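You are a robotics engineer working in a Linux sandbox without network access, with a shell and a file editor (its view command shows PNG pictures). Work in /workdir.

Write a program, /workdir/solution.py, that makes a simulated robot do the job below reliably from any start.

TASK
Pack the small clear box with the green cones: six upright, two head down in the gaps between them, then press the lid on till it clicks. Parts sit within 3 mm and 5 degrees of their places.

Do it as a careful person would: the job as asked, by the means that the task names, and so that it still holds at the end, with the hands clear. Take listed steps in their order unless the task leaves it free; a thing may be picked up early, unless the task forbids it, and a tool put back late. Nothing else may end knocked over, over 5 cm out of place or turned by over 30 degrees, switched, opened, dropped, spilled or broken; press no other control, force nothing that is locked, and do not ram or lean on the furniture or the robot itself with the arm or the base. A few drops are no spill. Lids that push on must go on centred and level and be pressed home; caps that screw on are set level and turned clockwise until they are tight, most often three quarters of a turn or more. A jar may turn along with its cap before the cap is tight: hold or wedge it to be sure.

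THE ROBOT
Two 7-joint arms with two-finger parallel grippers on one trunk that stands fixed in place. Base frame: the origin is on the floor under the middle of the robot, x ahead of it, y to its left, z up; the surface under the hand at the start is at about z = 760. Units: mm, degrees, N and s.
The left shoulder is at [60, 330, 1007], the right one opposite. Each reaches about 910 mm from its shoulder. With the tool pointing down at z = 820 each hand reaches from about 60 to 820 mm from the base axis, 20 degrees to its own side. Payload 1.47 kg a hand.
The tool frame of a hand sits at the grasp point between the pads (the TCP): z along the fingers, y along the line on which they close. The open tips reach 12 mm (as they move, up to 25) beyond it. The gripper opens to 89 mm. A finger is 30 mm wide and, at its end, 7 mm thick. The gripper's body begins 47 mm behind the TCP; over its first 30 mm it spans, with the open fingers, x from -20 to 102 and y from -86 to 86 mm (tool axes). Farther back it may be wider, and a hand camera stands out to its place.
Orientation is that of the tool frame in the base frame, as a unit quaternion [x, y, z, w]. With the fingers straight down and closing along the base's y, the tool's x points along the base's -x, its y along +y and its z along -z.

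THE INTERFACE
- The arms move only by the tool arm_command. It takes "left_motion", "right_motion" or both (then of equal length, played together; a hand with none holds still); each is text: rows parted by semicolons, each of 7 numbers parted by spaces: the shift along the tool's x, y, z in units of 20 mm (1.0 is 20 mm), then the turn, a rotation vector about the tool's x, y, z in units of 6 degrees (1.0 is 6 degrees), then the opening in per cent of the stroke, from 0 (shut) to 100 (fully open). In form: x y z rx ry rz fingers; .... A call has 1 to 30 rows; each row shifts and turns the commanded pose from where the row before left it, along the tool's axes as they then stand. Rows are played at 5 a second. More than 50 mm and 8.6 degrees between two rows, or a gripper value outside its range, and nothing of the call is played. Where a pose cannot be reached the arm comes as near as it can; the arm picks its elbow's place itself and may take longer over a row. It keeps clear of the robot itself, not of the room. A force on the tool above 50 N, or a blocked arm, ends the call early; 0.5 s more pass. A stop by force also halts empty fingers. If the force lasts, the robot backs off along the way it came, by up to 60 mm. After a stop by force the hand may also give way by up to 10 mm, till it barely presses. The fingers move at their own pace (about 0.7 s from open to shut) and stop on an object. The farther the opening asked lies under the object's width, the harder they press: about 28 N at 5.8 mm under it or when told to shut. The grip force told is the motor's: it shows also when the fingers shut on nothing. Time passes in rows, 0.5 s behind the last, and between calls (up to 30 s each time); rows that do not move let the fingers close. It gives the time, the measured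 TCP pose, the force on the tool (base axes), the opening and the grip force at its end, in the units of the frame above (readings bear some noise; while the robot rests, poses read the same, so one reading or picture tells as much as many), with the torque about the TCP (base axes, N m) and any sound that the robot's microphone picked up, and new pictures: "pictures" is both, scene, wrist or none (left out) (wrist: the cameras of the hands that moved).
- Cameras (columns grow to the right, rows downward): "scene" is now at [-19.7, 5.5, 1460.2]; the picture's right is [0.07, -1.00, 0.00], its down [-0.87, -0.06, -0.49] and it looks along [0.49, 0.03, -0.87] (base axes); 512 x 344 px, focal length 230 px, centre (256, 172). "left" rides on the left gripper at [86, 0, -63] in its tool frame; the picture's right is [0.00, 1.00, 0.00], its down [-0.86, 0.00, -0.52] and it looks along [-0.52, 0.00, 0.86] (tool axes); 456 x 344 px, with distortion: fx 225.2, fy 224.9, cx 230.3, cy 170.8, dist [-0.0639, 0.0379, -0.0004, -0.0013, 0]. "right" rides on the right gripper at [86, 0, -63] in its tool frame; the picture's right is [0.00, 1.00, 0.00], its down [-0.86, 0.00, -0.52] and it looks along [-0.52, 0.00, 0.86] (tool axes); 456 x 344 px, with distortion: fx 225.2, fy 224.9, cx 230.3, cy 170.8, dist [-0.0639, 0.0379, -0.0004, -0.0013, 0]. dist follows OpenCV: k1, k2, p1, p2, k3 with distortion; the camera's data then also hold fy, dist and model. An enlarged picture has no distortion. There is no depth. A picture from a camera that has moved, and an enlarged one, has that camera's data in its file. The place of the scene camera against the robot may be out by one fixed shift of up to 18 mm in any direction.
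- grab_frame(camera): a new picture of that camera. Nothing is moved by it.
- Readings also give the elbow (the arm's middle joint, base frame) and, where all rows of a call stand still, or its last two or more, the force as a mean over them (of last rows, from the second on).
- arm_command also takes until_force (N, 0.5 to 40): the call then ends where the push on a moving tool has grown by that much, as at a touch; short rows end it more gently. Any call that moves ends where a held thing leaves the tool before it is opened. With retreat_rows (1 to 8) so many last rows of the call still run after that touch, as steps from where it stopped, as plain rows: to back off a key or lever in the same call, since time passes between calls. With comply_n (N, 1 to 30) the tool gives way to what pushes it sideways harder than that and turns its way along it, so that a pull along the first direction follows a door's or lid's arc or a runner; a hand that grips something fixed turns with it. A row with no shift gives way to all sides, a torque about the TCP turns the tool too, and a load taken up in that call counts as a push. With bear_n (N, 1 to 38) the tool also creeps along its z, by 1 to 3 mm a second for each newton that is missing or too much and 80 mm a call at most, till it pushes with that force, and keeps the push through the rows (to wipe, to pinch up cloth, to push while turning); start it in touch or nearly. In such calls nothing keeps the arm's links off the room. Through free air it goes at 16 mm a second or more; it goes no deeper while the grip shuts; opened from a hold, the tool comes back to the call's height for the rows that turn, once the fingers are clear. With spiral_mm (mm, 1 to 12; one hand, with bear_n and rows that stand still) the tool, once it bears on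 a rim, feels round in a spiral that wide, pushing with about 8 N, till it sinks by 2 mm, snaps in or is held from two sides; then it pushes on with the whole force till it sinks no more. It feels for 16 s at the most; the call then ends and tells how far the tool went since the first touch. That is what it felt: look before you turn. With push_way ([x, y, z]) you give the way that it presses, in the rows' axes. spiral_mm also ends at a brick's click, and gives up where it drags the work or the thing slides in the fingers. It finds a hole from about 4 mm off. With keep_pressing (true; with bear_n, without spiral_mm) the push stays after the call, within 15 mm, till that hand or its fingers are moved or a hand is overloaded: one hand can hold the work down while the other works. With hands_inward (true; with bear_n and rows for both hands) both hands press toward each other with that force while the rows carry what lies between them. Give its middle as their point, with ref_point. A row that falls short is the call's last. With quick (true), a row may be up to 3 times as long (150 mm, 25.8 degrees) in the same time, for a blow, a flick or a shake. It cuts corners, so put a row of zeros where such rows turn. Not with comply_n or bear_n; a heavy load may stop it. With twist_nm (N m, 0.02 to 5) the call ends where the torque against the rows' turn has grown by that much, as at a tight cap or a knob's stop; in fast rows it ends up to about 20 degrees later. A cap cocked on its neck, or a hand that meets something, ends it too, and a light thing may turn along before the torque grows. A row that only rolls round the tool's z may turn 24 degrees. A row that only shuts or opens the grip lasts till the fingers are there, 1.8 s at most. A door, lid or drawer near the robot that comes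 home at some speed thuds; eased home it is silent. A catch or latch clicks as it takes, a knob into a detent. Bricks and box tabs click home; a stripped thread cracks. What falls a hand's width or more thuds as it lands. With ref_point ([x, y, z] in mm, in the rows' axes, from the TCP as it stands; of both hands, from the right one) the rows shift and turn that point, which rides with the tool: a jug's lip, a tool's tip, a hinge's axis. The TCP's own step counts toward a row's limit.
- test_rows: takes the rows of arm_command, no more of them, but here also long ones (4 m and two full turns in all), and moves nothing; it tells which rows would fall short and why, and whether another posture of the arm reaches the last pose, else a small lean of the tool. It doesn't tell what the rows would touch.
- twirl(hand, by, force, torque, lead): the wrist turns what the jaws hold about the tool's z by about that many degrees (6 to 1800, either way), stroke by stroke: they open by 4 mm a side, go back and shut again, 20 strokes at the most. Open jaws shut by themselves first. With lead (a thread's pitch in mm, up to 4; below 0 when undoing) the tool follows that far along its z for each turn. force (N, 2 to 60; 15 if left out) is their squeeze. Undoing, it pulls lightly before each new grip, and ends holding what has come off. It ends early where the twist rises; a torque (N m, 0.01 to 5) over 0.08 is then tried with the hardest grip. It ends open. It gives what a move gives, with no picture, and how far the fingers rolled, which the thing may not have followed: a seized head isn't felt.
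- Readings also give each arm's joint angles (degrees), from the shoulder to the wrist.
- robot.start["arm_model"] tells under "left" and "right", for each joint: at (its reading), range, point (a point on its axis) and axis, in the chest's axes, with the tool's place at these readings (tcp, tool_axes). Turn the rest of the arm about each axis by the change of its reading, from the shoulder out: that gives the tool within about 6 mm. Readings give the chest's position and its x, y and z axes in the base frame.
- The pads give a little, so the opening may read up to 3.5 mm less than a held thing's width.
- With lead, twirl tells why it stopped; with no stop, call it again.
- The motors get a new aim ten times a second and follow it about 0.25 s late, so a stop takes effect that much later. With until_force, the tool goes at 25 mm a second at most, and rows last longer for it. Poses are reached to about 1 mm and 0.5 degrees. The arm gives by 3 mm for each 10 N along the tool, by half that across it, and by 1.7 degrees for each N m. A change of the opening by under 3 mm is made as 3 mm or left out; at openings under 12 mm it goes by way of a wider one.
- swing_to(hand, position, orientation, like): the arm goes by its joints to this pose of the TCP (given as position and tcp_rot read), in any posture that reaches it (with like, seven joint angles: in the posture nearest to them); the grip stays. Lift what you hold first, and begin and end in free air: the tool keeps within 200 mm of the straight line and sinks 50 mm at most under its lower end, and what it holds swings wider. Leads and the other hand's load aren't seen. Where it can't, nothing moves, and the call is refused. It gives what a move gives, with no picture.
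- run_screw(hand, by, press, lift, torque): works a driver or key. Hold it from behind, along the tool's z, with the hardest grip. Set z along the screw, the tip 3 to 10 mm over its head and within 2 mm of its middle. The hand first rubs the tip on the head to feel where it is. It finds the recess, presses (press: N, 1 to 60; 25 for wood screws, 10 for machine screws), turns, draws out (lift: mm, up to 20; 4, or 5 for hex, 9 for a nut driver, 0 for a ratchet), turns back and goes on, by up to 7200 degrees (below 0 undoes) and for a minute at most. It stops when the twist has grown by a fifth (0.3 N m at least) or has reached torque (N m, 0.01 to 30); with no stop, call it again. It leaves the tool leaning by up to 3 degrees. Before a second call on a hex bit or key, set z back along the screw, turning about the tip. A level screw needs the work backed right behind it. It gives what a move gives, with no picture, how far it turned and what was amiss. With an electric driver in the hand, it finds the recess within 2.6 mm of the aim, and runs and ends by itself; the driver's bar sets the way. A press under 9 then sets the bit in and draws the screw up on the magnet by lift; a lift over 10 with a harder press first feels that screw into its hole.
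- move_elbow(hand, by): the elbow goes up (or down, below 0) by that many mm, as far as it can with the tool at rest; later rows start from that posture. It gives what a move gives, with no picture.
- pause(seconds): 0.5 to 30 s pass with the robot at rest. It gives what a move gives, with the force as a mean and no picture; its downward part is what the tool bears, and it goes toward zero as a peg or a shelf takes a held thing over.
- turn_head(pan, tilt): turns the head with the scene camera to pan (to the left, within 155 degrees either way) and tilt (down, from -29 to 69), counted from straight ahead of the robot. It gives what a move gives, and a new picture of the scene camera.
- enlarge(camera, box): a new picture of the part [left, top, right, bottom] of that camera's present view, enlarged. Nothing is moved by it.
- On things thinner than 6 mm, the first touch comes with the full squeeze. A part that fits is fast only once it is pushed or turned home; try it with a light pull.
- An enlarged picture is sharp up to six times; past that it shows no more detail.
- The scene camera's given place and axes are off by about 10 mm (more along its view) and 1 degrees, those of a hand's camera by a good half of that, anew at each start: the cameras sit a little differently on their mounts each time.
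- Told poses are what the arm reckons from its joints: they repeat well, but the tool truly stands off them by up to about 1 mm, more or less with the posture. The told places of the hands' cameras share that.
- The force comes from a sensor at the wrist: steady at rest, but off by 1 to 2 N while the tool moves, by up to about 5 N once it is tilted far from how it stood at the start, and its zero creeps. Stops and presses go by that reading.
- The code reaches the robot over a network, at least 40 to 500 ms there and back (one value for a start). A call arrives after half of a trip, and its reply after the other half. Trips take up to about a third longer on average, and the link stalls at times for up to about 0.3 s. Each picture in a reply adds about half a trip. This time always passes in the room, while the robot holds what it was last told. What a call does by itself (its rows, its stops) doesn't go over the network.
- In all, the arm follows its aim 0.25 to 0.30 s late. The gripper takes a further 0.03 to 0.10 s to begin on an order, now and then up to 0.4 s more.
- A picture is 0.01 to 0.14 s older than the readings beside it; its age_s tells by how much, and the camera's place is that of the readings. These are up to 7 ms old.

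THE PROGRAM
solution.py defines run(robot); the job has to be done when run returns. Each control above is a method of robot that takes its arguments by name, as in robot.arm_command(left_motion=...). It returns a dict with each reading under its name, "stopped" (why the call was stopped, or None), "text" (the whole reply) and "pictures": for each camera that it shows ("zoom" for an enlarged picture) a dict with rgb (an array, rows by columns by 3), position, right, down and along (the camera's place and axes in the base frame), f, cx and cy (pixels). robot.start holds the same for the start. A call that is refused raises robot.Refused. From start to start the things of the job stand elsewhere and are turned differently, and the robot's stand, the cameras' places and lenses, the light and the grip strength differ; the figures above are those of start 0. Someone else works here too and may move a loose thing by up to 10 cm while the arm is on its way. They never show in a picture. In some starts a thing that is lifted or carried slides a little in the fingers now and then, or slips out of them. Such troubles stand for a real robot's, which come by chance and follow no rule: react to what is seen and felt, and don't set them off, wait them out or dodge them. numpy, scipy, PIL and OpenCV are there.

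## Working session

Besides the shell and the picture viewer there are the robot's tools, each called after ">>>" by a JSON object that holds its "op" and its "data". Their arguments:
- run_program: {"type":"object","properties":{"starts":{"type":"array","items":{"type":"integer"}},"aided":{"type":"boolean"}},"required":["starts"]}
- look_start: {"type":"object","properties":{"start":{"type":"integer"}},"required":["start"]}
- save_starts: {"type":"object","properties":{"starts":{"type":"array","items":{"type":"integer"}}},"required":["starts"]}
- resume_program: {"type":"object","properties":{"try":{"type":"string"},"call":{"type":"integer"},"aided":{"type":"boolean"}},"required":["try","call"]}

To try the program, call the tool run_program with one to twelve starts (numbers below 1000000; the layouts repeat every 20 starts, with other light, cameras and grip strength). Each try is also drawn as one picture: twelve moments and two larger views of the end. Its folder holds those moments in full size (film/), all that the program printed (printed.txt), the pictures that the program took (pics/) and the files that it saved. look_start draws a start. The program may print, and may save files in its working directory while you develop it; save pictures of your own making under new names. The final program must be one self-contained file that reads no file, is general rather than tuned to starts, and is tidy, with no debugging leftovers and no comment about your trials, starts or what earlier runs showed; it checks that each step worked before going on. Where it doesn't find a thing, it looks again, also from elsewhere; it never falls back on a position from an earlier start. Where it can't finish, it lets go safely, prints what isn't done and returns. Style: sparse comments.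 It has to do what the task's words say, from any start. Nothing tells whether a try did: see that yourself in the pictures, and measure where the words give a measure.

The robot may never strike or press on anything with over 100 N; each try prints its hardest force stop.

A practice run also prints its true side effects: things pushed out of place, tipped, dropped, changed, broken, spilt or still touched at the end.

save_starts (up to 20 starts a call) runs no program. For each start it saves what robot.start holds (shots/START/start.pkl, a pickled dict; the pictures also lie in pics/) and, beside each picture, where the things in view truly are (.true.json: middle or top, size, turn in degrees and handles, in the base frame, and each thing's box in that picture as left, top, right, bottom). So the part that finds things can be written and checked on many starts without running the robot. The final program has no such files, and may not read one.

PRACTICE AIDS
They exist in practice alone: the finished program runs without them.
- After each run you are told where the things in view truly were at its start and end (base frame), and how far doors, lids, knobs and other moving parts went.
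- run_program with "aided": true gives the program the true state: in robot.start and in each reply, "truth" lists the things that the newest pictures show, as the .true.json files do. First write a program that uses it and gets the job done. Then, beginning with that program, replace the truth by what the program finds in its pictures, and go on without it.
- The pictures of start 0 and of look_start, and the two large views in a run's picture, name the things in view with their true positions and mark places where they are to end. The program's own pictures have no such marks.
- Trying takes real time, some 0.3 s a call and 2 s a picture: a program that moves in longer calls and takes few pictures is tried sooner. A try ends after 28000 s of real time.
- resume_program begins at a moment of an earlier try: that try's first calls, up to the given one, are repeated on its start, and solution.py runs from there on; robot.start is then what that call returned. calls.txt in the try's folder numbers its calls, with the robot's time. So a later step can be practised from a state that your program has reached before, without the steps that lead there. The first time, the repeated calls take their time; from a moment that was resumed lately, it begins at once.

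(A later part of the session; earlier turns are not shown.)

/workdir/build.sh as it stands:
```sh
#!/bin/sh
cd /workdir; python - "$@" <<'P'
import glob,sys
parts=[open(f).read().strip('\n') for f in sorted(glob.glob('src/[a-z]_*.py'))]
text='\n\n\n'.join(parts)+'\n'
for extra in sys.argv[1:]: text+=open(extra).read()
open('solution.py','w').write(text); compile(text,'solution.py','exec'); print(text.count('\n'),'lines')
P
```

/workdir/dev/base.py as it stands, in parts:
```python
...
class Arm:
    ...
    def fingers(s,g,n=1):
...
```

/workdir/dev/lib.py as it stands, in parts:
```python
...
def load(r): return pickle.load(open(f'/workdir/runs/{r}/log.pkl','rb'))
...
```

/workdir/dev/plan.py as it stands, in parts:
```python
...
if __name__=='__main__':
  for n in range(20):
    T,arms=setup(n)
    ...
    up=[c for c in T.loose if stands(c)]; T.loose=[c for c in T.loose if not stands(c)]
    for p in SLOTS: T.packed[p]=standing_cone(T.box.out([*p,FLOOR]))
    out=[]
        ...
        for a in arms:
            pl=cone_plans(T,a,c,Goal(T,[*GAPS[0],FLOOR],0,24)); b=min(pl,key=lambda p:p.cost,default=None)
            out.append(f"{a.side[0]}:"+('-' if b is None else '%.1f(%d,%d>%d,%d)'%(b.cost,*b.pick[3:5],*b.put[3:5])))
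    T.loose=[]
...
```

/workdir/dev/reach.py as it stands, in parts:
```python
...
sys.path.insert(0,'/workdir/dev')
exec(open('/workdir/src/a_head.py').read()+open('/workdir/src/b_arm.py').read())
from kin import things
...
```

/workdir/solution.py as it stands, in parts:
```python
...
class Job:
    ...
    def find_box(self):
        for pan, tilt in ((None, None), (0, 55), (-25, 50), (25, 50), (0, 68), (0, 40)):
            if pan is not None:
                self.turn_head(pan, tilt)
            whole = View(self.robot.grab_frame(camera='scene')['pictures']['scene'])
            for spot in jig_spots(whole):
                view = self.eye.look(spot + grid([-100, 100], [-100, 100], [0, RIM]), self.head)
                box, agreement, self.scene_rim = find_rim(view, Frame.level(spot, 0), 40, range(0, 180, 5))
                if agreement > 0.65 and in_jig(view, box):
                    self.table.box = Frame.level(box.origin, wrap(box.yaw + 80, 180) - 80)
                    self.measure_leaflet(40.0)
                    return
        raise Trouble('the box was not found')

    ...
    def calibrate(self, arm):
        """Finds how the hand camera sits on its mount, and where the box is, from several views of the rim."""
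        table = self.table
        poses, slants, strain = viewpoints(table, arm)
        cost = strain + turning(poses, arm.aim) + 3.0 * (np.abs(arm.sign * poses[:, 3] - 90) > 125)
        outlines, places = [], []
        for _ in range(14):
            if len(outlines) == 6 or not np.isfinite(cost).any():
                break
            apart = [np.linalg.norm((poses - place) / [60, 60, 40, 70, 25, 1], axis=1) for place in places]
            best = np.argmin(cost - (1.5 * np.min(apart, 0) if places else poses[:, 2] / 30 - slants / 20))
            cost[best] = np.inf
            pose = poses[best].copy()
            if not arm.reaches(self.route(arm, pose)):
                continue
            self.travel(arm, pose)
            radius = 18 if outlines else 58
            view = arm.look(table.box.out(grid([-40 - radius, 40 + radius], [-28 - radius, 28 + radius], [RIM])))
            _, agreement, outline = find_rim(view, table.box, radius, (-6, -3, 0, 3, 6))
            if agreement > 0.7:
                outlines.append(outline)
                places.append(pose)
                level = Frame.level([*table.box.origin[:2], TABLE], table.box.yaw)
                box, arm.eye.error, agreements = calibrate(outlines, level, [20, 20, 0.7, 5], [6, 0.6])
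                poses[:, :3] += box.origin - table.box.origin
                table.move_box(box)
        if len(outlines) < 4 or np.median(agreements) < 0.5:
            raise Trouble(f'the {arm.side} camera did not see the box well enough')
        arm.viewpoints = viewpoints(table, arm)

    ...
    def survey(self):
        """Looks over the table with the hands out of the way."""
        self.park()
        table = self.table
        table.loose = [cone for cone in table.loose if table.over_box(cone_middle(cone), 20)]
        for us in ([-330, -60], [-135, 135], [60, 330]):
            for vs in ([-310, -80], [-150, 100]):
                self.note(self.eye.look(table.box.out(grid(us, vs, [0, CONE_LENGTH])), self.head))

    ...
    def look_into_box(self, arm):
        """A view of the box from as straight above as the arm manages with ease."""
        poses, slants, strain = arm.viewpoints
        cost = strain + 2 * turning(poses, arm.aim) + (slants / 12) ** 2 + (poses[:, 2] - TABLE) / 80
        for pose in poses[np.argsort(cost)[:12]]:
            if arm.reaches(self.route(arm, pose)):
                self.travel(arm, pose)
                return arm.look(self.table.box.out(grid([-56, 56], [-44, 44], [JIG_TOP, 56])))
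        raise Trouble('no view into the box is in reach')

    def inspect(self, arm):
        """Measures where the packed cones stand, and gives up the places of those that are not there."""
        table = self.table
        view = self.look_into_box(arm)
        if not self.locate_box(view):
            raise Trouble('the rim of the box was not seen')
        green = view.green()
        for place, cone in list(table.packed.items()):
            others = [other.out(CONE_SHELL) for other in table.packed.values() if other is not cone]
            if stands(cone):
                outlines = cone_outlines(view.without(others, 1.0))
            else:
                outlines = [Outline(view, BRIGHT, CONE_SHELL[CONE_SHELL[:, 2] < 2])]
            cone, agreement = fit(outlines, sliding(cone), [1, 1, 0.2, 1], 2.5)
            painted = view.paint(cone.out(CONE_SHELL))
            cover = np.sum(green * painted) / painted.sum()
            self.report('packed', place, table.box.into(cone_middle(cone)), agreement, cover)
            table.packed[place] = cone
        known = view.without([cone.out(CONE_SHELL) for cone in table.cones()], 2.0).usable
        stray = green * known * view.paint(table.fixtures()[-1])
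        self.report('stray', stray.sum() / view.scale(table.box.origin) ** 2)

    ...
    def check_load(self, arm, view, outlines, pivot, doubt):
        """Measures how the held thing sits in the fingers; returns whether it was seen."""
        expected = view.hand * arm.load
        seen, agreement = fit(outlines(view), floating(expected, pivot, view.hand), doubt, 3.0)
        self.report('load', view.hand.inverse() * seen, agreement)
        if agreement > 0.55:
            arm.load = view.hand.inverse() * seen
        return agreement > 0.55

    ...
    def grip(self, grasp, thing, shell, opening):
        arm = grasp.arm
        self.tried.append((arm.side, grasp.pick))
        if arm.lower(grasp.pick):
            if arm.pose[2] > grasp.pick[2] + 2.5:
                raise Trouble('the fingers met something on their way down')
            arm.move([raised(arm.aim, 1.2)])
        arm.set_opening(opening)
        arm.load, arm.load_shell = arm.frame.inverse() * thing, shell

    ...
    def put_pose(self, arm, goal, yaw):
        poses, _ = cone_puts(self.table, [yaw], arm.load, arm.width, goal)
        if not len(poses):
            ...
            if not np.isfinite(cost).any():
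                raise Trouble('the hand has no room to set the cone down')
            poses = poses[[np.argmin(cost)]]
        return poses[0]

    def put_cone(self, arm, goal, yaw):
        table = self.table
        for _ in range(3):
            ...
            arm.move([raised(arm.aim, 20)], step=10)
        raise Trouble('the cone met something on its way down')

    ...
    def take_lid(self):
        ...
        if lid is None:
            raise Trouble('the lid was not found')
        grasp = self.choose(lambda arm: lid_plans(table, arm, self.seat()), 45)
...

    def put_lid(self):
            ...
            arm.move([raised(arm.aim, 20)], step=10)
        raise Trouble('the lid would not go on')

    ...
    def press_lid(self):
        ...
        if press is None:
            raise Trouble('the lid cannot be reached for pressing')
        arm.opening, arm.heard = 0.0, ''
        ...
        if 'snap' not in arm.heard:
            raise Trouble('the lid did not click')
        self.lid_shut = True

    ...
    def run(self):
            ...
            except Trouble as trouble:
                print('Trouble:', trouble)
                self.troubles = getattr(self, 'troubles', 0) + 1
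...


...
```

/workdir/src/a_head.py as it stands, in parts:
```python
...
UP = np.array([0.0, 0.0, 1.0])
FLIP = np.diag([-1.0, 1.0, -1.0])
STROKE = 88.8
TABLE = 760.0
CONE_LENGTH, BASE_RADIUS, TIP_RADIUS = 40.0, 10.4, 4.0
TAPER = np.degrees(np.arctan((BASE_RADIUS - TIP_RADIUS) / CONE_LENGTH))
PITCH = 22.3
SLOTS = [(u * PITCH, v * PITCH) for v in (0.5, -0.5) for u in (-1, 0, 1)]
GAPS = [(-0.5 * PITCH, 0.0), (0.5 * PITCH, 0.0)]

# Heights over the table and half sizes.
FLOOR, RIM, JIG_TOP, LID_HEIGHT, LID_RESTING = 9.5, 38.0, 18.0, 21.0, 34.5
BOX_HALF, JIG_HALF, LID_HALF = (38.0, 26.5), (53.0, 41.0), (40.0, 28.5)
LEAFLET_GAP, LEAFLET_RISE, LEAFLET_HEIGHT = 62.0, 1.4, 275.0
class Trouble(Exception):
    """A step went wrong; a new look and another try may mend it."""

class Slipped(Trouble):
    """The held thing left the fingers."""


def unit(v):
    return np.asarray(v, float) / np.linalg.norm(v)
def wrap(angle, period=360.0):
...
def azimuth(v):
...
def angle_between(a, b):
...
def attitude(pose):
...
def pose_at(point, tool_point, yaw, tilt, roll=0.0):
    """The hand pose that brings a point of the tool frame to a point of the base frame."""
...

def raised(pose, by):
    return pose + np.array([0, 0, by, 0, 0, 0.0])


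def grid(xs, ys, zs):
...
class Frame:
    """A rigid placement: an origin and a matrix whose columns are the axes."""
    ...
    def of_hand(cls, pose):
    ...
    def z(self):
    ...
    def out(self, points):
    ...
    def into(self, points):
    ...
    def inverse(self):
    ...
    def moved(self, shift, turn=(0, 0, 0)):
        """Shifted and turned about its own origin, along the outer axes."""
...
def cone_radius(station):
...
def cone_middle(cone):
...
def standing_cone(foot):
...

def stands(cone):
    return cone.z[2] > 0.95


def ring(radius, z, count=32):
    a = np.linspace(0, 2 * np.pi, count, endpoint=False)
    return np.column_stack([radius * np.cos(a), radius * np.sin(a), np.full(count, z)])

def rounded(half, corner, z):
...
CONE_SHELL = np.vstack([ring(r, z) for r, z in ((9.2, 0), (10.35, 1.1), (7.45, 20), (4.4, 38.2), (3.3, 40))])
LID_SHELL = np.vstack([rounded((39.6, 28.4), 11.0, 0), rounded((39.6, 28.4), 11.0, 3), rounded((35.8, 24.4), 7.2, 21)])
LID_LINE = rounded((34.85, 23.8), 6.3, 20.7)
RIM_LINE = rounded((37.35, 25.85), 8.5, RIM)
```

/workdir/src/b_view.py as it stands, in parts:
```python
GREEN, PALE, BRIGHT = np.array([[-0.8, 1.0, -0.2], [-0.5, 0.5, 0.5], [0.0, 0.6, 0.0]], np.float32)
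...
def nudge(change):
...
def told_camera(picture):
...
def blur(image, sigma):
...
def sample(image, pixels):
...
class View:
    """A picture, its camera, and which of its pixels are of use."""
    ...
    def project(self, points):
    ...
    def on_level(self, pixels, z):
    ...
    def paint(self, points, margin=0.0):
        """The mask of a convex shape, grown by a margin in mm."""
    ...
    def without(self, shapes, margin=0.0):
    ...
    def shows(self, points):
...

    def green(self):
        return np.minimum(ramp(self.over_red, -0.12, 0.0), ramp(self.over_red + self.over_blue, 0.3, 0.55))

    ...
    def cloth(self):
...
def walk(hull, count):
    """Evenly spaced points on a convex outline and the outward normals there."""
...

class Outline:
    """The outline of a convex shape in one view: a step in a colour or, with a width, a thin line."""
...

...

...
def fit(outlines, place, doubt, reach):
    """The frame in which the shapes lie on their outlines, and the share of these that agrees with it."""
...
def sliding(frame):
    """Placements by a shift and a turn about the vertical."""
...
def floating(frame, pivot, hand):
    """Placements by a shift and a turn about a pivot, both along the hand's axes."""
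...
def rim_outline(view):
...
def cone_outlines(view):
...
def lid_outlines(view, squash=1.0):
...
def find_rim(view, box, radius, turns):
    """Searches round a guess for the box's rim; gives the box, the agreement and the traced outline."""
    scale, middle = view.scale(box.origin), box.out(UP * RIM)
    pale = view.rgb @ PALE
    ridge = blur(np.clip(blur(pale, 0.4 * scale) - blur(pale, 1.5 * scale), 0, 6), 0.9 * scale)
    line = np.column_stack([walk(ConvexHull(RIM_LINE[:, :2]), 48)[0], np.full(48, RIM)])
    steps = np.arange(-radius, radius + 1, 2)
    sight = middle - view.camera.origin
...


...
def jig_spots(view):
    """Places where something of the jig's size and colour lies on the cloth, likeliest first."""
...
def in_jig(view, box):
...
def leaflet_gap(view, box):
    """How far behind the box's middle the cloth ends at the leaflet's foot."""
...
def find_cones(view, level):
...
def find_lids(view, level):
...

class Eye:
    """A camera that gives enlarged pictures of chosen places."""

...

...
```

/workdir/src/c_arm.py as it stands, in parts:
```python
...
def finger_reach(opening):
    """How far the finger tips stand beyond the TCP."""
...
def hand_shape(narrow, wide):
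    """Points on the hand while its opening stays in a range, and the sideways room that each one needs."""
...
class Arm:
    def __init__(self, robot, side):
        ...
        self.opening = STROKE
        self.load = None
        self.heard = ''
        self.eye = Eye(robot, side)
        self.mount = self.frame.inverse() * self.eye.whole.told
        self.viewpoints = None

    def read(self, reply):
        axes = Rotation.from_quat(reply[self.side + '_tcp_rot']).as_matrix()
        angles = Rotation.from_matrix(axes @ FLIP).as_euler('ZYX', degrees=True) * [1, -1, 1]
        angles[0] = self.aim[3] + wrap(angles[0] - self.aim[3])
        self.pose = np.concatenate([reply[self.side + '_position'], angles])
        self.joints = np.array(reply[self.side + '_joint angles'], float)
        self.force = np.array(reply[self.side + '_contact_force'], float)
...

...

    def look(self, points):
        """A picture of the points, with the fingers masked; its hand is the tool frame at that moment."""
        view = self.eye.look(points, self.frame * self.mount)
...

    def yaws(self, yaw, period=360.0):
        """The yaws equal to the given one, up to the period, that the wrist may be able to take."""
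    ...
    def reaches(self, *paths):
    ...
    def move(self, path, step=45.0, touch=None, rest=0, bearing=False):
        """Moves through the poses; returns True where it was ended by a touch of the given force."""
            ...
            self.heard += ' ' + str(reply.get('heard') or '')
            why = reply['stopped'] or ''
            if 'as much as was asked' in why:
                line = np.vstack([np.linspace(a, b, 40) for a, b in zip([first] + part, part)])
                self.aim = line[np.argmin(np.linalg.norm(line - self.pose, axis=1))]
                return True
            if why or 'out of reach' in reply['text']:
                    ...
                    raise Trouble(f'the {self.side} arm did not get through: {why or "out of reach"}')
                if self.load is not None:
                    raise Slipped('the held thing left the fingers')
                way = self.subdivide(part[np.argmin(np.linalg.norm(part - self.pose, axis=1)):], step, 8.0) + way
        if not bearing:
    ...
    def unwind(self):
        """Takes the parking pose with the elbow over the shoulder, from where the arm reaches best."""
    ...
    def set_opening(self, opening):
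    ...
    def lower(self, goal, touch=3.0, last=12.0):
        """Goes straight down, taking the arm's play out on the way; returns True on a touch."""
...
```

```bash
cd /workdir && cp -r src src_old2 && python - <<'E'
p='src/a_head.py'; s=open(p).read()
s=s.replace('''PITCH = 22.3
SLOTS = [(u * PITCH, v * PITCH) for v in (0.5, -0.5) for u in (-1, 0, 1)]
GAPS = [(-0.5 * PITCH, 0.0), (0.5 * PITCH, 0.0)]
''','''PITCH = 23.0
SLOTS = [(u * PITCH, v * PITCH) for v in (0.5, -0.5) for u in (1, 0, -1)]
GAPS = [(-0.5 * PITCH, 0.0), (0.5 * PITCH, 0.0)]
''')
s=s.replace('''def raised(pose, by):''','''def pose_of(hand, near_yaw):
    angles = Rotation.from_matrix(hand.axes @ FLIP).as_euler('ZYX', degrees=True) * [1, -1, 1]
    angles[0] = near_yaw + wrap(angles[0] - near_yaw)
    return np.concatenate([hand.origin, angles])


def raised(pose, by):''')
s=s.replace('''def stands(cone):
    return cone.z[2] > 0.95
''','''def stands(cone):
    return cone.z[2] > 0.98


def apart(cone, other):
    return np.linalg.norm(cone_middle(cone) - cone_middle(other))
''')
s=s.replace('''LID_SHELL = ''','''CONE_SKIN = np.vstack([ring(cone_radius(z), z, 16) for z in np.linspace(0, CONE_LENGTH, 21)])
LID_SHELL = ''')
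s=s.replace('''class Slipped(Trouble):
    """The held thing left the fingers."""


''','')
open(p,'w').write(s)

p='src/b_view.py'; s=open(p).read()
s=s.replace('''    def green(self):''','''    def share(self, mask, points):
        """The share of a convex shape's usable pixels that a mask covers."""
        painted = self.paint(points) * self.usable
        return np.sum(mask * painted) / max(painted.sum(), 1)

    def ridges(self, scale, softness):
        """Where thin pale lines run."""
        pale = self.rgb @ PALE
        return blur(np.clip(blur(pale, 0.4 * scale) - blur(pale, 1.5 * scale), 0, 6), softness * scale)

    def green(self):''')
s=s.replace('''    scale, middle = view.scale(box.origin), box.out(UP * RIM)
    pale = view.rgb @ PALE
    ridge = blur(np.clip(blur(pale, 0.4 * scale) - blur(pale, 1.5 * scale), 0, 6), 0.9 * scale)
    line = np.column_stack([walk(ConvexHull(RIM_LINE[:, :2]), 48)[0], np.full(48, RIM)])
''','''    middle = box.out(UP * RIM)
    ridge, line = view.ridges(view.scale(box.origin), 0.9), beads(RIM_LINE, 48)
''')
s=s.replace('''class Outline:''','''def beads(line, count):
    """Evenly spaced points on a level, closed line."""
    return np.column_stack([walk(ConvexHull(line[:, :2]), count)[0], np.full(count, line[0, 2])])


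class Outline:''')
s=s.replace('''class Eye:''','''def cone_at(view, guess, others):
    """The cone that a view from above shows within a few mm of a guess in the box, or None."""
    upright = stands(guess)
    top = Outline(view, BRIGHT, ring(3.9, 39.3) if upright else ring(10.1, 0.7))
    sides = cone_outlines(view.without([other.out(CONE_SHELL) for other in others], 1.0)) if upright else []
    cone, _ = fit([top] + sides, sliding(guess), [1.5, 1.5, 0.1, 1], 2.8)
    found = top.agreement(cone) > (0.35 if upright else 0.65) and view.share(view.green(), cone.out(CONE_SHELL)) > 0.72
    return cone if found else None


def search(misfit, points, centre, spread):
    """Placements of the points, shifted and turned from a frame by up to the spread, with the least misfit."""
    def cost(changes):
        turns = Rotation.from_rotvec(changes[:, 3:], degrees=True).as_matrix()
        return misfit(centre.out(points @ turns.transpose(0, 2, 1) + changes[:, None, :3]))

    random = np.random.default_rng(0)
    trials = random.uniform(-1, 1, (30000, 6)) * spread
    best = trials[np.argsort(np.concatenate([cost(part) for part in np.split(trials, 10)]))[:80]]
    for size in np.geomspace(7, 0.7, 12):
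        trials = best[:, None] + random.normal(size=(80, 30, 6)) * size * [1, 1, 1, 2, 2, 2]
        trials[:, 0] = best
        costs = cost(trials.reshape(-1, 6)).reshape(80, 30)
        best = trials[np.arange(80), np.argmin(costs, 1)]
    found = []
    for change in best[np.argsort(costs.min(1))]:
        frame = centre * nudge(change)
        if all(np.linalg.norm(frame.out(points) - other.out(points), axis=1).max() > 7 for other in found):
            found.append(frame)
    return found[:4]


def unexplained(view, cones, region):
    """The pixels of green patches in a convex region that none of the cones accounts for."""
    known = view.without([cone.out(CONE_SHELL) for cone in cones], 2.0)
    size = int(3 * view.scale(region)) | 1
    patches = (view.green() * known.usable * view.paint(region) > 0.5).astype(np.uint8)
    pixels = np.argwhere(cv2.morphologyEx(patches, cv2.MORPH_OPEN, np.ones((size, size), np.uint8)))[:, ::-1]
    return pixels if len(pixels) > 30 * view.scale(region) ** 2 else pixels[:0]


def find_stray(views, cones, region, sunk):
    """A cone, lying in any way, that explains green patches in several views; sunk(points) tells how deep in
    other things points are."""
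    stations = np.linspace(4, 36, 7)
    radii = cone_radius(stations)
    inner = np.minimum(radii, CONE_LENGTH / 2 - np.abs(stations - CONE_LENGTH / 2)) - 1
    axis = np.outer(stations - CONE_LENGTH / 2, UP)
    clues = []
    for view in views:
        size = int(3 * view.scale(region)) | 1
        green = ((view.green() > 0.4) | (view.usable < 0.5)).astype(np.uint8)
        green = cv2.morphologyEx(green, cv2.MORPH_CLOSE, np.ones((size, size), np.uint8))
        depth = cv2.distanceTransform(green, cv2.DIST_L2, 3) - cv2.distanceTransform(1 - green, cv2.DIST_L2, 3)
        pixels = unexplained(view, cones, region)
        clues.append((view, depth, pixels[::len(pixels) // 40 + 1]))
    if sum(len(pixels) > 0 for _, _, pixels in clues) < 2:
        return None

    def misfit(points):
        total = np.mean(np.clip(sunk(points, inner), 0, 5) ** 2, 1)
        for view, depth, pixels in clues:
            at, scale = view.project(points), view.f / view.camera.into(points)[..., 2]
            total += np.mean(np.clip(inner - sample(depth, at) / scale, 0, 5) ** 2, 1)
            if len(pixels):
                gaps = np.linalg.norm(pixels[:, None, None] - at, axis=3) / scale - radii
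                total += np.mean(np.clip(gaps.min(2), 0, 5) ** 2, 0)
        return total

    spots = [view.on_level(pixels, TABLE + 28) for view, _, pixels in clues if len(pixels)]
    centre = Frame(np.median(np.vstack(spots), 0), np.eye(3))
    outlines = [cone_outlines(view.without([cone.out(CONE_SHELL) for cone in cones], 1.0))[0] for view in views]
    fits = []
    for guess in search(misfit, axis, centre, [35, 35, 32, 150, 150, 150]):
        place = floating(guess.moved(-guess.z * CONE_LENGTH / 2), UP * CONE_LENGTH / 2, centre)
        cone, agreement = fit(outlines, place, [2, 2, 2, 7, 7, 7], 3.5)
        fits.append((agreement - 0.02 * misfit(cone_middle(cone) + (axis @ cone.axes.T)[None])[0], cone))
    quality, cone = max(fits, key=lambda item: item[0])
    return cone if quality > -0.3 else None


def find_lid_near(views, guess, box):
    """The lid, lying in any way, within a short fall from a level guess; also the agreement of its outlines."""
    ridges = []
    for view in views:
        scale = view.scale(box.origin)
        rim = view.paint(box.out(RIM_LINE), 2.5) - view.paint(box.out(RIM_LINE * [0.93, 0.9, 1]))
        ridges.append(view.ridges(scale, 1.2) * (1 - 0.8 * blur(rim, scale)) * view.usable)
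    lines = np.vstack([beads(LID_LINE, 28), beads(rounded((39.2, 28.0), 10.5, 1.5), 28)])

    def misfit(points):
        return -sum(sample(ridge, view.project(points)).mean(1) for view, ridge in zip(views, ridges))

    outlines = [outline for view in views for outline in lid_outlines(view)]
    fits = [fit(outlines, floating(lid, UP * 10, box), [2, 2, 2, 4, 4, 4], 3.5)
            for lid in search(misfit, lines, guess, [35, 35, 22, 35, 35, 30])]
    return max(fits, key=lambda item: item[1])


class Eye:''')
open(p,'w').write(s)

p='src/c_arm.py'; s=open(p).read()
s=s.replace('''        self.load = None
        self.heard = \'\'
''','''        self.load = self.load_shell = None      # the held thing in the tool frame, and its shape
        self.drift = np.zeros(2)                # how far ahead and to the left of their aim its cones end
        self.heard = \'\'
''')
s=s.replace("        self.viewpoints = None\n","        self.calibrated = False\n")
s=s.replace('''        angles = Rotation.from_matrix(axes @ FLIP).as_euler('ZYX', degrees=True) * [1, -1, 1]
        angles[0] = self.aim[3] + wrap(angles[0] - self.aim[3])
        self.pose = np.concatenate([reply[self.side + '_position'], angles])
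''','''        self.pose = pose_of(Frame(reply[self.side + '_position'], axes), self.aim[3])
''')
s=s.replace('''            why = reply['stopped'] or \'\'
''','''            why = reply['stopped'] or \'\'
            if self.load is not None and ('left the tool' in why or not self.grips()):
                self.aim = self.pose.copy()
                raise Trouble('the held thing left the fingers')
''')
s=s.replace('''                if self.load is not None:
                    raise Slipped('the held thing left the fingers')
''','')
s=s.replace('''    def look(self, points):
        """A picture of the points, with''','''    def grips(self):
        return self.width > self.opening + 1.0

    def look(self, points):
        """A picture of the points, with''')
open(p,'w').write(s)
E
cat > src/d_table.py <<'E'
class Table:
    """What is known to stand on the table, and how much room that leaves the hands."""

    def __init__(self):
        self.box = None     # level frame on the table under the box: x along it, y towards the leaflet
        self.lid = None     # origin in the middle of its open side
        self.loose = []     # cones that are not in their places
        self.packed = {}    # place in the box -> cone
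        self.leaflet_gap = LEAFLET_GAP

    def cones(self):
        return self.loose + list(self.packed.values())

    def beyond(self, point, half):
        """How far a point lies outside a rectangle round the box's middle."""
        return np.max(np.abs(self.box.into(point)[..., :2]) - half, -1)

    def in_box(self, cone):
        return self.beyond(cone_middle(cone), BOX_HALF) < 5

    def at_jig(self, cone):
        return self.beyond(cone_middle(cone), JIG_HALF) < 16

    def move_box(self, box):
        shift = box * self.box.inverse()
        self.packed = {place: shift * cone for place, cone in self.packed.items()}
        self.loose = [shift * cone if self.in_box(cone) else cone for cone in self.loose]
        self.box = box

    def remove(self, cone):
        self.loose = [other for other in self.loose if apart(other, cone) > 5]
        self.packed = {place: other for place, other in self.packed.items() if apart(other, cone) > 5}

    def model(self, place):
        """A cone as it is to stand in a place of the box."""
        foot = self.box.out([*place, FLOOR])
        return standing_cone(foot) if place in SLOTS else Frame.along(foot + UP * CONE_LENGTH, -UP)

    def leaflet(self):
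        foot, top = self.leaflet_gap, self.leaflet_gap + LEAFLET_HEIGHT / LEAFLET_RISE
        return [self.box.out(np.vstack([grid([u, u + 110], [foot], [0]), grid([u, u + 110], [top], [LEAFLET_HEIGHT])]))
                for u in range(-220, 220, 110)]

    def jig(self, margin=0.0):
        """The space of the jig with its box."""
        base, top = np.add(JIG_HALF, margin), np.add(BOX_HALF, margin)
        return self.box.out(np.vstack([rounded(base, 1, 0), rounded(base, 1, JIG_TOP), rounded(top, 5, 52 + margin)]))

    def in_range(self, point):
        u, v, _ = self.box.into(point)
        return abs(u) < 340 and -330 < v < self.leaflet_gap + (0 if abs(u) < 220 else 90)

    def ground(self, points, room):
        """How high the table, the jig, the box or the leaflet reach within each point's room."""
        leaflet = np.clip((self.box.into(points)[..., 1] + room - self.leaflet_gap) * LEAFLET_RISE, 0, LEAFLET_HEIGHT)
        wall = self.beyond(points, BOX_HALF)
        box = np.where(wall > room, JIG_TOP, np.where(wall > -room - 2.5, RIM, FLOOR))
        return self.box.origin[2] + np.maximum(leaflet, box * (self.beyond(points, JIG_HALF) < room + 1))

    def sunk(self, points, radii):
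        """How deep balls round the points reach into the ground and into the known cones."""
        depth = self.ground(points, 0.0) + radii - points[..., 2]
        for cone in self.cones():
            local = cone.into(points)
            inside = cone_radius(local[..., 2]) - np.linalg.norm(local[..., :2], axis=-1)
            depth = np.maximum(depth, radii + np.minimum(inside, 20 - np.abs(local[..., 2] - 20)))
        return depth

    def heights(self, points, room, skip):
        """How high the things reach that lie within each point's room."""
        top = self.ground(points, room)
        if self.lid is not None and self.lid is not skip:
            at_lid = np.max(np.abs(self.lid.into(points)[:, :2]) - LID_HALF, 1) < room + 2
            top[at_lid] = np.maximum(top[at_lid], self.lid.out(LID_SHELL)[:, 2].max())
        for cone in self.cones():
            if skip is not None and np.linalg.norm(cone.origin - skip.origin) < 5:
                continue
            doubt = 0.0 if self.in_box(cone) else 3.0
            near = np.flatnonzero(np.linalg.norm((points - cone_middle(cone))[:, :2], axis=1) < room + 35)
            for station in np.linspace(0, CONE_LENGTH, 11):
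                centre, radius = cone.out([0, 0, station]), cone_radius(station)
                off = np.linalg.norm((points[near] - centre)[:, :2], axis=1) - room[near] - doubt
                bulge = np.sqrt(np.maximum(radius ** 2 - np.maximum(off, 0) ** 2, 0) * max(1 - cone.z[2] ** 2, 0))
                top[near] = np.maximum(top[near], np.where(off < radius, centre[2] + bulge, 0))
        return top

    def headroom(self, poses, shape, skip=None, wider=0.0, floor=0.0):
        """For each pose, by how much the hand clears the things and the given height over the table."""
        poses = np.atleast_2d(poses)
        points, room = shape
        world = points @ attitude(poses).transpose(0, 2, 1) + poses[:, None, :3]
        top = self.heights(world.reshape(-1, 3), np.tile(room + wider, len(poses)), skip)
        return (world[..., 2] - np.maximum(top, self.box.origin[2] + floor).reshape(len(poses), -1)).min(1)

    def aloft(self, poses, shape):
        """The poses, raised as far as needed to travel over everything."""
        poses = np.array(poses, float, ndmin=2)
        poses[:, 2] += np.maximum(7 - self.headroom(poses, shape, wider=10.0, floor=CONE_LENGTH + 3), 0)
        return poses

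    def route(self, start, goal, shape):
        change = goal - start
        count = int(max(np.linalg.norm(change[:3]) / 20, np.linalg.norm(change[3:]) / 7.5)) + 2
        way = self.aloft(np.linspace(start, goal, count), shape)
        crest = np.argmax(way[:, 2] - np.linspace(start[2], goal[2], count))
        way[:crest + 1, 2] = np.maximum(way[:crest + 1, 2], np.linspace(way[0, 2], way[crest, 2], crest + 1))
        way[crest:, 2] = np.maximum(way[crest:, 2], np.linspace(way[crest, 2], way[-1, 2], count - crest))
        return list(way) + [goal]

    def free_spot(self):
        """A place on the cloth in front of the box with nothing near, in the box's frame."""
        spots = grid(np.arange(-90, 130, 10), np.arange(-140, -85, 10), [0])
        others = [cone_middle(cone) for cone in self.cones()] + [self.box.origin]
        others += [] if self.lid is None else list(self.lid.out(LID_SHELL))
        room = np.linalg.norm((self.box.out(spots)[:, None] - np.array(others))[..., :2], axis=2).min(1)
        return spots[np.argmin(0.1 * np.linalg.norm(spots - [0, -110, 0], axis=1) - np.minimum(room, 70))]


def with_load(shape, points):
    return np.vstack([shape[0], points]), np.concatenate([shape[1], np.zeros(len(points))])


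def lean_in_hand(held):
    """The angle from the fingers' direction to a held thing's z, in the sense of the hand's tilt."""
    return np.degrees(np.arctan2(-held.z[0], held.z[2]))


def grip_width(held):
    points = held.out(CONE_SKIN)
    return np.ptp(points[(np.abs(points[:, 0]) < 15) & (points[:, 2] < finger_reach(15)), 1])


class Grasp:
    """One way to take a thing: the arm, its pose, the openings, and how the thing then sits in the hand."""

    def __init__(self, arm, pick, thing, width, slack, cost):
        self.arm, self.pick, self.width, self.opening, self.cost = arm, pick, width, width + slack, cost
        self.held = Frame.of_hand(pick).inverse() * thing
        self.put = self.hover = None

    def follow(self, thing, turn):
        """Moves the pick along with a thing that was seen a little beside where it was thought to be."""
        self.pick = pose_at(thing.origin, self.held.origin, self.pick[3] + turn, self.pick[4])


UPRIGHT, LYING, HEAD_DOWN, ANYHOW = 180.0, 90.0 - TAPER, 0.0, None


class Goal:
    """Where a cone is to go, in the box's frame, and its axis' angle from straight down there."""

    def __init__(self, table, spot, lean, place=None):
        self.table, self.spot, self.lean, self.place = table, np.array(spot, float), lean, place
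        self.station = {UPRIGHT: 0.0, HEAD_DOWN: CONE_LENGTH}.get(lean, CONE_LENGTH / 2)
        self.fall = {UPRIGHT: 2.5, HEAD_DOWN: 24.0}.get(lean, 8.0)

    @classmethod
    def in_box(cls, table, place):
        """Upright cones go a little off the walls, and those head down a little apart."""
        lean, spread = (UPRIGHT, 0.97) if place in SLOTS else (HEAD_DOWN, 1.04)
        return cls(table, [spread * place[0], spread * place[1], FLOOR], lean, place)

    def tilt_for(self, held):
        if self.lean is ANYHOW:
            return 0.0
        return min((wrap(side * self.lean - lean_in_hand(held)) for side in (1, -1)), key=abs)

    def pose_for(self, held, yaw):
        spot = self.table.box.out(self.spot)
        pose = pose_at(spot, held.out([0, 0, self.station]), yaw, self.tilt_for(held))
        return raised(pose, spot[2] - (Frame.of_hand(pose) * held).out(CONE_SHELL)[:, 2].min())


def cone_holds(table, arm, cone, goal):
    """Yaw, tilt, the point of the cone that the finger tips reach, its offsets along their edge, and a cost."""
    offsets = sorted(np.arange(-10, 11.0), key=abs)
    across = arm.yaws(table.box.yaw, 30) if abs(cone.z[2]) > 0.97 else arm.yaws(azimuth(cone.z), 180)
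    if stands(cone) and goal.lean == UPRIGHT:
        for tilt in (0, 10, -10, 18, -18, 27, -27):
            x = np.clip(0.6 * tilt, -8, 8)
            point = cone.out([0, 0, 30.5 + (15 - abs(x)) * np.sin(np.radians(abs(tilt)))])
            for yaw in arm.yaws(table.box.yaw, 15):
                yield yaw, tilt, point, [x] if tilt else [0, 5, -5, 9, -9], (tilt / 14) ** 2
    elif goal.lean is ANYHOW:
        lengthwise = arm.yaws(azimuth(cone.z) + 90, 180) if abs(cone.z[2]) < 0.35 else []
        ways = [(yaw, station, station / 20) for yaw in across for station in (6, 15, 24, 31)]
        for yaw, station, cost in ways + [(yaw, 20, 2.0) for yaw in lengthwise]:
            for tilt in (0, 18, -18, 35, -35):
                for depth in (4.0, 1.0):
                    point = cone.out([0, 0, station]) + attitude([0, 0, 0, yaw, tilt, 0])[:, 2] * depth
                    yield yaw, tilt, point, [0, 5, -5, 10, -10], cost + (tilt / 25) ** 2 + 3 / depth
    else:
        for yaw in across:
            for tilt in range(-60, 61, 5):
                along = cone.z @ attitude([0, 0, 0, yaw, tilt, 0])[:, 2]
                if abs(along) > 0.4:
                    yield yaw, tilt, cone.out([0, 0, 6.0 if along > 0 else 24.0]), offsets, (tilt / 40) ** 2


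def cone_grasps(table, arm, cone, goal):
    """Ways to take the cone that leave the hand room and let it be turned as the goal asks."""
    grasps = []
    for yaw, tilt, point, offsets, cost in cone_holds(table, arm, cone, goal):
        picks = np.array([pose_at(point, [x, 0, finger_reach(15)], yaw, tilt) for x in offsets])
        held = Frame.of_hand(picks[0]).inverse() * cone
        if abs(goal.tilt_for(held)) > 62:
            continue
        widest = grip_width(held)
        for slack, wider, extra in ((13.0, 4.0, 0.0), (9.0, 2.0, 1.5), (4.5, 0.0, 3.0)):
            clear = np.flatnonzero(table.headroom(picks, hand_shape(widest, widest + slack), cone, wider) > 1.5)
            if len(clear):
                pick = picks[clear[0]]
                width = grip_width(Frame.of_hand(pick).inverse() * cone)
                if width < widest + slack - 3:
                    grasps.append(Grasp(arm, pick, cone, width, widest + slack - width, cost + extra + clear[0] / 10))
                break
    return grasps


def cone_puts(table, yaws, held, width, goal, skip=None):
    """Poses in which the held cone can be let go at the goal, and their costs."""
    poses = np.array([goal.pose_for(held, yaw) for yaw in yaws])
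    shape = hand_shape(width, width + 5)
    fall = np.maximum(0.5 - table.headroom(poses, shape, skip), 0)
    safe_fall = np.maximum(0.5 - table.headroom(poses, shape, skip, wider=1.0), 0)
    poses[:, 2] += np.where(safe_fall <= goal.fall, safe_fall, fall)
    cost = 0.35 * safe_fall + 2.0 * (safe_fall > goal.fall) + (poses[:, 4] / 40) ** 2
    if goal.lean == UPRIGHT:
        cost += (wrap(poses[:, 3] - table.box.yaw, 90) / 40) ** 2
    return poses[fall <= goal.fall], cost[fall <= goal.fall]


def effort(arm, poses, rise):
    """The arm's strain at the poses and at the given height over them."""
    if not len(poses):
        return np.zeros(0)
    return np.maximum(*np.split(arm.strain(np.vstack([poses, raised(poses, rise)])), 2))


def turning(a, b):
    return (np.abs(a[..., 3] - b[..., 3]) + np.abs(a[..., 4] - b[..., 4])) / 120


def cone_plans(table, arm, cone, goal):
    grasps = cone_grasps(table, arm, cone, goal)
    for grasp, strain in zip(grasps, effort(arm, np.array([grasp.pick for grasp in grasps]), 45)):
        grasp.cost += strain
    puts, plans = {}, []
    for grasp in sorted(grasps, key=lambda grasp: grasp.cost):
        kind = tuple(np.round([*cone_middle(grasp.held) / 2, lean_in_hand(grasp.held) / 3]))
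        if not np.isfinite(grasp.cost) or (kind not in puts and len(puts) > 15 and plans):
            continue
        if kind not in puts:
            poses, cost = cone_puts(table, arm.yaws(table.box.yaw, 15), grasp.held, grasp.width, goal, skip=cone)
            puts[kind] = poses, cost + effort(arm, poses, 50)
        poses, cost = puts[kind]
        if np.isfinite(cost).any():
            cost = cost + turning(poses, grasp.pick)
            grasp.put = poses[np.argmin(cost)]
            grasp.cost += cost.min()
            plans.append(grasp)
    return plans


def lid_pose(held, seat, yaw):
    """The hand pose, near the given yaw, that sets the held lid level and square on the seat."""
    poses = [pose_of(seat.moved(0, UP * turn) * held.inverse(), yaw) for turn in (0, 180)]
    return min(poses, key=lambda pose: abs(pose[3] - yaw))


def lid_plans(table, arm, seat):
    lid, plans = table.lid, []
    for turn, width, slack, cost in ((0, 53.0, 22.0, 0.0), (0, 53.0, 11.0, 3.0), (90, 76.0, 12.8, 4.0)):
        shape = hand_shape(width - 8, width + slack)
        for yaw in arm.yaws(lid.yaw + turn, 180):
            slope = wrap(180 - lean_in_hand(Frame.of_hand(np.array([0, 0, 0, yaw, 0, 0])).inverse() * lid))
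            for tilt in (0, 12, -12, 20, -20, 28, -28, 36, -36, 44, -44):
                x = np.clip(0.5 * tilt, -7, 7)
                height = 5.5 + (15 - abs(x)) * np.sin(np.radians(abs(tilt)))
                pick = pose_at(lid.out([0, 0, height]), [x, 0, finger_reach(width - 4)], yaw, tilt - slope)
                lift = max(1.5 - table.headroom(pick, shape, skip=lid)[0], 0)
                for spin in (0, 180, -180) if lift < 4 else ():
                    grasp = Grasp(arm, raised(pick, lift), lid, width, slack, cost + lift + (tilt / 16) ** 2)
                    grasp.put = lid_pose(grasp.held, seat, yaw + spin)
                    if table.headroom(grasp.put, hand_shape(width, width + 12), skip=lid)[0] > -8:
                        plans.append(grasp)
    picks, puts = (np.array([getattr(plan, name) for plan in plans]).reshape(-1, 6) for name in ('pick', 'put'))
    for plan, cost in zip(plans, effort(arm, picks, 50) + effort(arm, puts, 50) + turning(picks, puts)):
        plan.cost += cost
    return [plan for plan in plans if np.isfinite(plan.cost)]


def viewpoints(table, arm, target):
    """Poses from which the hand camera sees a point, the direction of each view, and the strain."""
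    poses = []
    for yaw in arm.yaws(table.box.yaw, 30):
        for tilt in (-35, -25, -15, -5, 5, 15, 30):
            for lean, distance in ((25, 140), (25, 200), (12, 165)):
                sight = np.array([-np.sin(np.radians(lean)), 0, np.cos(np.radians(lean))])
                poses.append(pose_at(target, arm.mount.origin + distance * sight, yaw, tilt))
    poses = np.array(poses)
    sights = target - poses[:, :3] - attitude(poses) @ arm.mount.origin
    strain = arm.strain(poses)
    good = (table.headroom(poses, hand_shape(0, STROKE), wider=12.0, floor=58.0) > 5) & (strain < 4)
    return poses[good], sights[good] / np.linalg.norm(sights[good], axis=1, keepdims=True), strain[good]
E
cat > src/e_job.py <<'E'
class Job:
    def __init__(self, robot):
        self.robot = robot
        self.arms = [Arm(robot, 'left'), Arm(robot, 'right')]
        self.eye = Eye(robot, 'scene')
        self.head = self.eye.whole.told
        self.scene_rim = None
        self.table = Table()
        self.active = None
        self.tried = []
        self.corrections = 0
        self.lid_trace = None   # where the lid was last known to be
        self.prepared = self.in_order = self.lid_on = self.lid_shut = False

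    # Moving about

    def shape(self, arm):
        shape = hand_shape(min(arm.width, arm.opening), max(arm.width, arm.opening))
        return shape if arm.load is None else with_load(shape, arm.load.out(arm.load_shell))

    def route(self, arm, goal):
        return self.table.route(arm.aim, goal, self.shape(arm))

    def travel(self, arm, goal):
        arm.move(self.route(arm, goal), step=45 if arm.load is None else 30, rest=1)

    def park(self):
        if self.active is not None:
            self.travel(self.active, self.active.parking)
            self.active.unwind()
            self.active = None

    def use(self, arm):
        if arm is not self.active:
            self.park()
            self.active = arm
        if not arm.calibrated:
            self.calibrate(arm)

    def choose(self, plans_for, rise):
        """The easiest plan that an arm really can follow, or None; the arm at work is preferred."""
        plans = []
        for arm in sorted(self.arms, key=lambda arm: (arm is not self.active, not arm.calibrated)):
            plans = sorted(plans + plans_for(arm), key=self.price)
            limit = 14 if arm is self.active or len(plans) == len([p for p in plans if p.arm is arm]) else np.inf
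            plan = next((plan for plan in plans[:12] if self.price(plan) < limit and self.check_plan(plan, rise)), None)
            if plan is not None:
                return plan
        return next((plan for plan in plans[:30] if self.check_plan(plan, rise)), None)

    def check_plan(self, plan, rise):
        arm, table = plan.arm, self.table
        self.use(arm)
        shape = hand_shape(plan.width, plan.opening)
        plan.hover, above = table.aloft([raised(plan.pick, rise), raised(plan.put, 50)], shape)
        there, across = table.route(arm.aim, plan.hover, shape), table.route(plan.hover, above, shape)
        return arm.reaches(there, [plan.pick], across, [plan.put])

    def price(self, plan):
        again = sum(side == plan.arm.side and np.linalg.norm(plan.pick - pick) < 25 for side, pick in self.tried)
        return plan.cost + turning(plan.pick, plan.arm.aim) + 4 * (plan.arm is not self.active) + 2 * again

    # Looking

    def turn_head(self, pan, tilt):
        self.head = told_camera(self.robot.turn_head(pan=pan, tilt=tilt)['pictures']['scene'])

    def find_box(self):
        for pan, tilt in ((None, None), (0, 55), (-25, 50), (25, 50), (0, 68), (0, 40)):
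            if pan is not None:
                self.turn_head(pan, tilt)
            whole = View(self.robot.grab_frame(camera='scene')['pictures']['scene'])
            for spot in jig_spots(whole):
                view = self.eye.look(spot + grid([-100, 100], [-100, 100], [0, RIM]), self.head)
                box, agreement, self.scene_rim = find_rim(view, Frame.level(spot, 0), 40, range(0, 180, 5))
                if agreement > 0.65 and in_jig(view, box):
                    self.table.box = Frame.level(box.origin, wrap(box.yaw + 80, 180) - 80)
                    return
        raise Trouble('the box was not found')

    def measure_leaflet(self, margin):
        box = self.table.box
        view = self.eye.look(box.out(grid([-130, 130], [40, 180], [0])), self.head)
        self.table.leaflet_gap = leaflet_gap(view, box) - margin

    def calibrate(self, arm):
        """Finds how the hand camera sits on its mount, and where the box is, from several views of the rim."""
        table = self.table
        poses, sights, strain = viewpoints(table, arm, table.box.out(UP * RIM))
        cost = strain + turning(poses, arm.aim) + 3.0 * (np.abs(arm.sign * poses[:, 3] - 90) > 125)
        outlines, places = [], []
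        for _ in range(14):
            if len(outlines) == 6 or not np.isfinite(cost).any():
                break
            novelty = [np.linalg.norm((poses - place) / [60, 60, 40, 70, 25, 1], axis=1) for place in places]
            best = np.argmin(cost - (1.5 * np.min(novelty, 0) if places else poses[:, 2] / 30 - 8 * sights[:, 2]))
            cost[best] = np.inf
            pose = poses[best].copy()
            if not arm.reaches(self.route(arm, pose)):
                continue
            self.travel(arm, pose)
            radius = 18 if outlines else 58
            view = arm.look(table.box.out(grid([-40 - radius, 40 + radius], [-28 - radius, 28 + radius], [RIM])))
            _, agreement, outline = find_rim(view, table.box, radius, (-6, -3, 0, 3, 6))
            if agreement > 0.7:
                outlines.append(outline)
                places.append(pose)
                level = Frame.level([*table.box.origin[:2], TABLE], table.box.yaw)
                box, arm.eye.error, agreements = calibrate(outlines, level, [20, 20, 0.7, 5], [6, 0.6])
                poses[:, :3] += box.origin - table.box.origin
                table.move_box(box)
        if len(outlines) < 4 or np.median(agreements) < 0.5:
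            raise Trouble(f'the {arm.side} camera did not see the box well enough')
        arm.calibrated = True

    def views_of(self, arm, point, half, count=1):
        """Pictures of what lies round a point: the first from above, the others from far-apart sides."""
        poses, sights, strain = viewpoints(self.table, arm, point)
        slants = np.degrees(np.arccos(-sights[:, 2]))
        taken = []
        for _ in range(min(len(poses), 8 + 4 * count)):
            if taken:
                cost = -12 * np.min([np.linalg.norm(sights - sight, axis=1) for sight in taken], 0) + (slants / 35) ** 2
            else:
                cost = (slants / 12) ** 2 + (poses[:, 2] - TABLE) / 80
            best = np.argmin(cost + strain + 2 * turning(poses, arm.aim))
            strain[best] = np.inf
            if arm.reaches(self.route(arm, poses[best])):
                self.travel(arm, poses[best])
                taken.append(sights[best])
                yield arm.look(self.table.box.moved(point - self.table.box.origin).out(
                    grid([-half[0], half[0]], [-half[1], half[1]], [-20, 18])))
                if len(taken) == count:
                    return

    def look_into_box(self, arm):
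        view = next(self.views_of(arm, self.table.box.out(UP * RIM), (56, 44)), None)
        if view is None:
            raise Trouble('no view into the box is in reach')
        return view

    def note(self, view):
        """Takes over the things that a view shows on the cloth, and forgets those missing from it."""
        table = self.table
        view = view.without(table.leaflet() + [table.jig()], 2.0)
        level = table.box.origin[2]
        cones = [cone for cone, _ in find_cones(view, level) if table.in_range(cone_middle(cone))]
        cones = [cone for cone in cones if not table.at_jig(cone)]
        hidden = [old for old in table.loose if table.at_jig(old) or view.shows(old.out(CONE_SHELL)).mean() < 0.9]
        table.loose = cones + [old for old in hidden if all(apart(old, new) > 14 for new in cones)]
        if table.lid is None or not self.lid_at_box():
            lids = [(good, lid) for lid, good in find_lids(view, level) if table.in_range(lid.origin) and good > 0.6]
            if lids:
                table.lid = max(lids, key=lambda item: item[0])[1]
            elif table.lid is not None and view.shows(table.lid.out(LID_SHELL)).mean() > 0.9:
                table.lid = None

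    def lid_at_box(self):
        """Whether the lid rests on the jig or on the box, not flat on the cloth."""
        lid = self.table.lid
        return lid is not None and lid.origin[2] > self.table.box.origin[2] + 3

    def survey(self):
        """Looks over the table with the hands out of the way."""
        self.park()
        table = self.table
        table.loose = [cone for cone in table.loose if table.at_jig(cone)]
        for us in ([-330, -60], [-135, 135], [60, 330]):
            for vs in ([-310, -80], [-150, 100]):
                self.note(self.eye.look(table.box.out(grid(us, vs, [0, CONE_LENGTH])), self.head))

    def missing(self):
        return len(self.table.cones()) < len(SLOTS + GAPS) or self.table.lid is None

    def sweep(self):
        """Looks with the hand cameras for what the head's camera did not find."""
        for u, v in ((-120, 0), (120, 0), (-110, -140), (0, -130), (130, -140), (250, -20), (0, -240), (-230, -80)):
            if not self.missing():
                return
            arm = self.arms[u > 200]
            self.use(arm)
            for view in self.views_of(arm, self.table.box.out([u, v, 20]), (95, 95)):
                self.note(view)

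    def locate_box(self, view, reach=3.5):
        box, agreement = fit([rim_outline(view)], sliding(self.table.box), [2, 2, 0.5, 2], reach)
        if agreement > 0.55:
            self.table.move_box(box)
        return agreement > 0.55

    def inspect(self, arm, thoroughly=False):
        """Finds which places in the box hold a cone, and any cone that lies astray in or at the jig."""
        table = self.table
        view = self.look_into_box(arm)
        if not (self.locate_box(view) or self.locate_box(view, 7.0) or thoroughly):
            raise Trouble('the rim of the box was not seen')
        expected, table.packed = len(table.packed), {}
        table.loose = [cone for cone in table.loose if not table.in_box(cone)]
        for place in GAPS + SLOTS:
            others = [table.model(other) for other in SLOTS if other != place] + list(table.packed.values())
            cone = cone_at(view, table.model(place), others)
            if cone is not None:
                table.packed[place] = cone
        if len(table.packed) < len(SLOTS + GAPS):
            if thoroughly or len(table.packed) < expected or len(unexplained(view, table.cones(), table.jig())):
                self.find_strays(arm)
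        self.report('inspect')
        for place in SLOTS if not any(gap in table.packed for gap in GAPS) else ():
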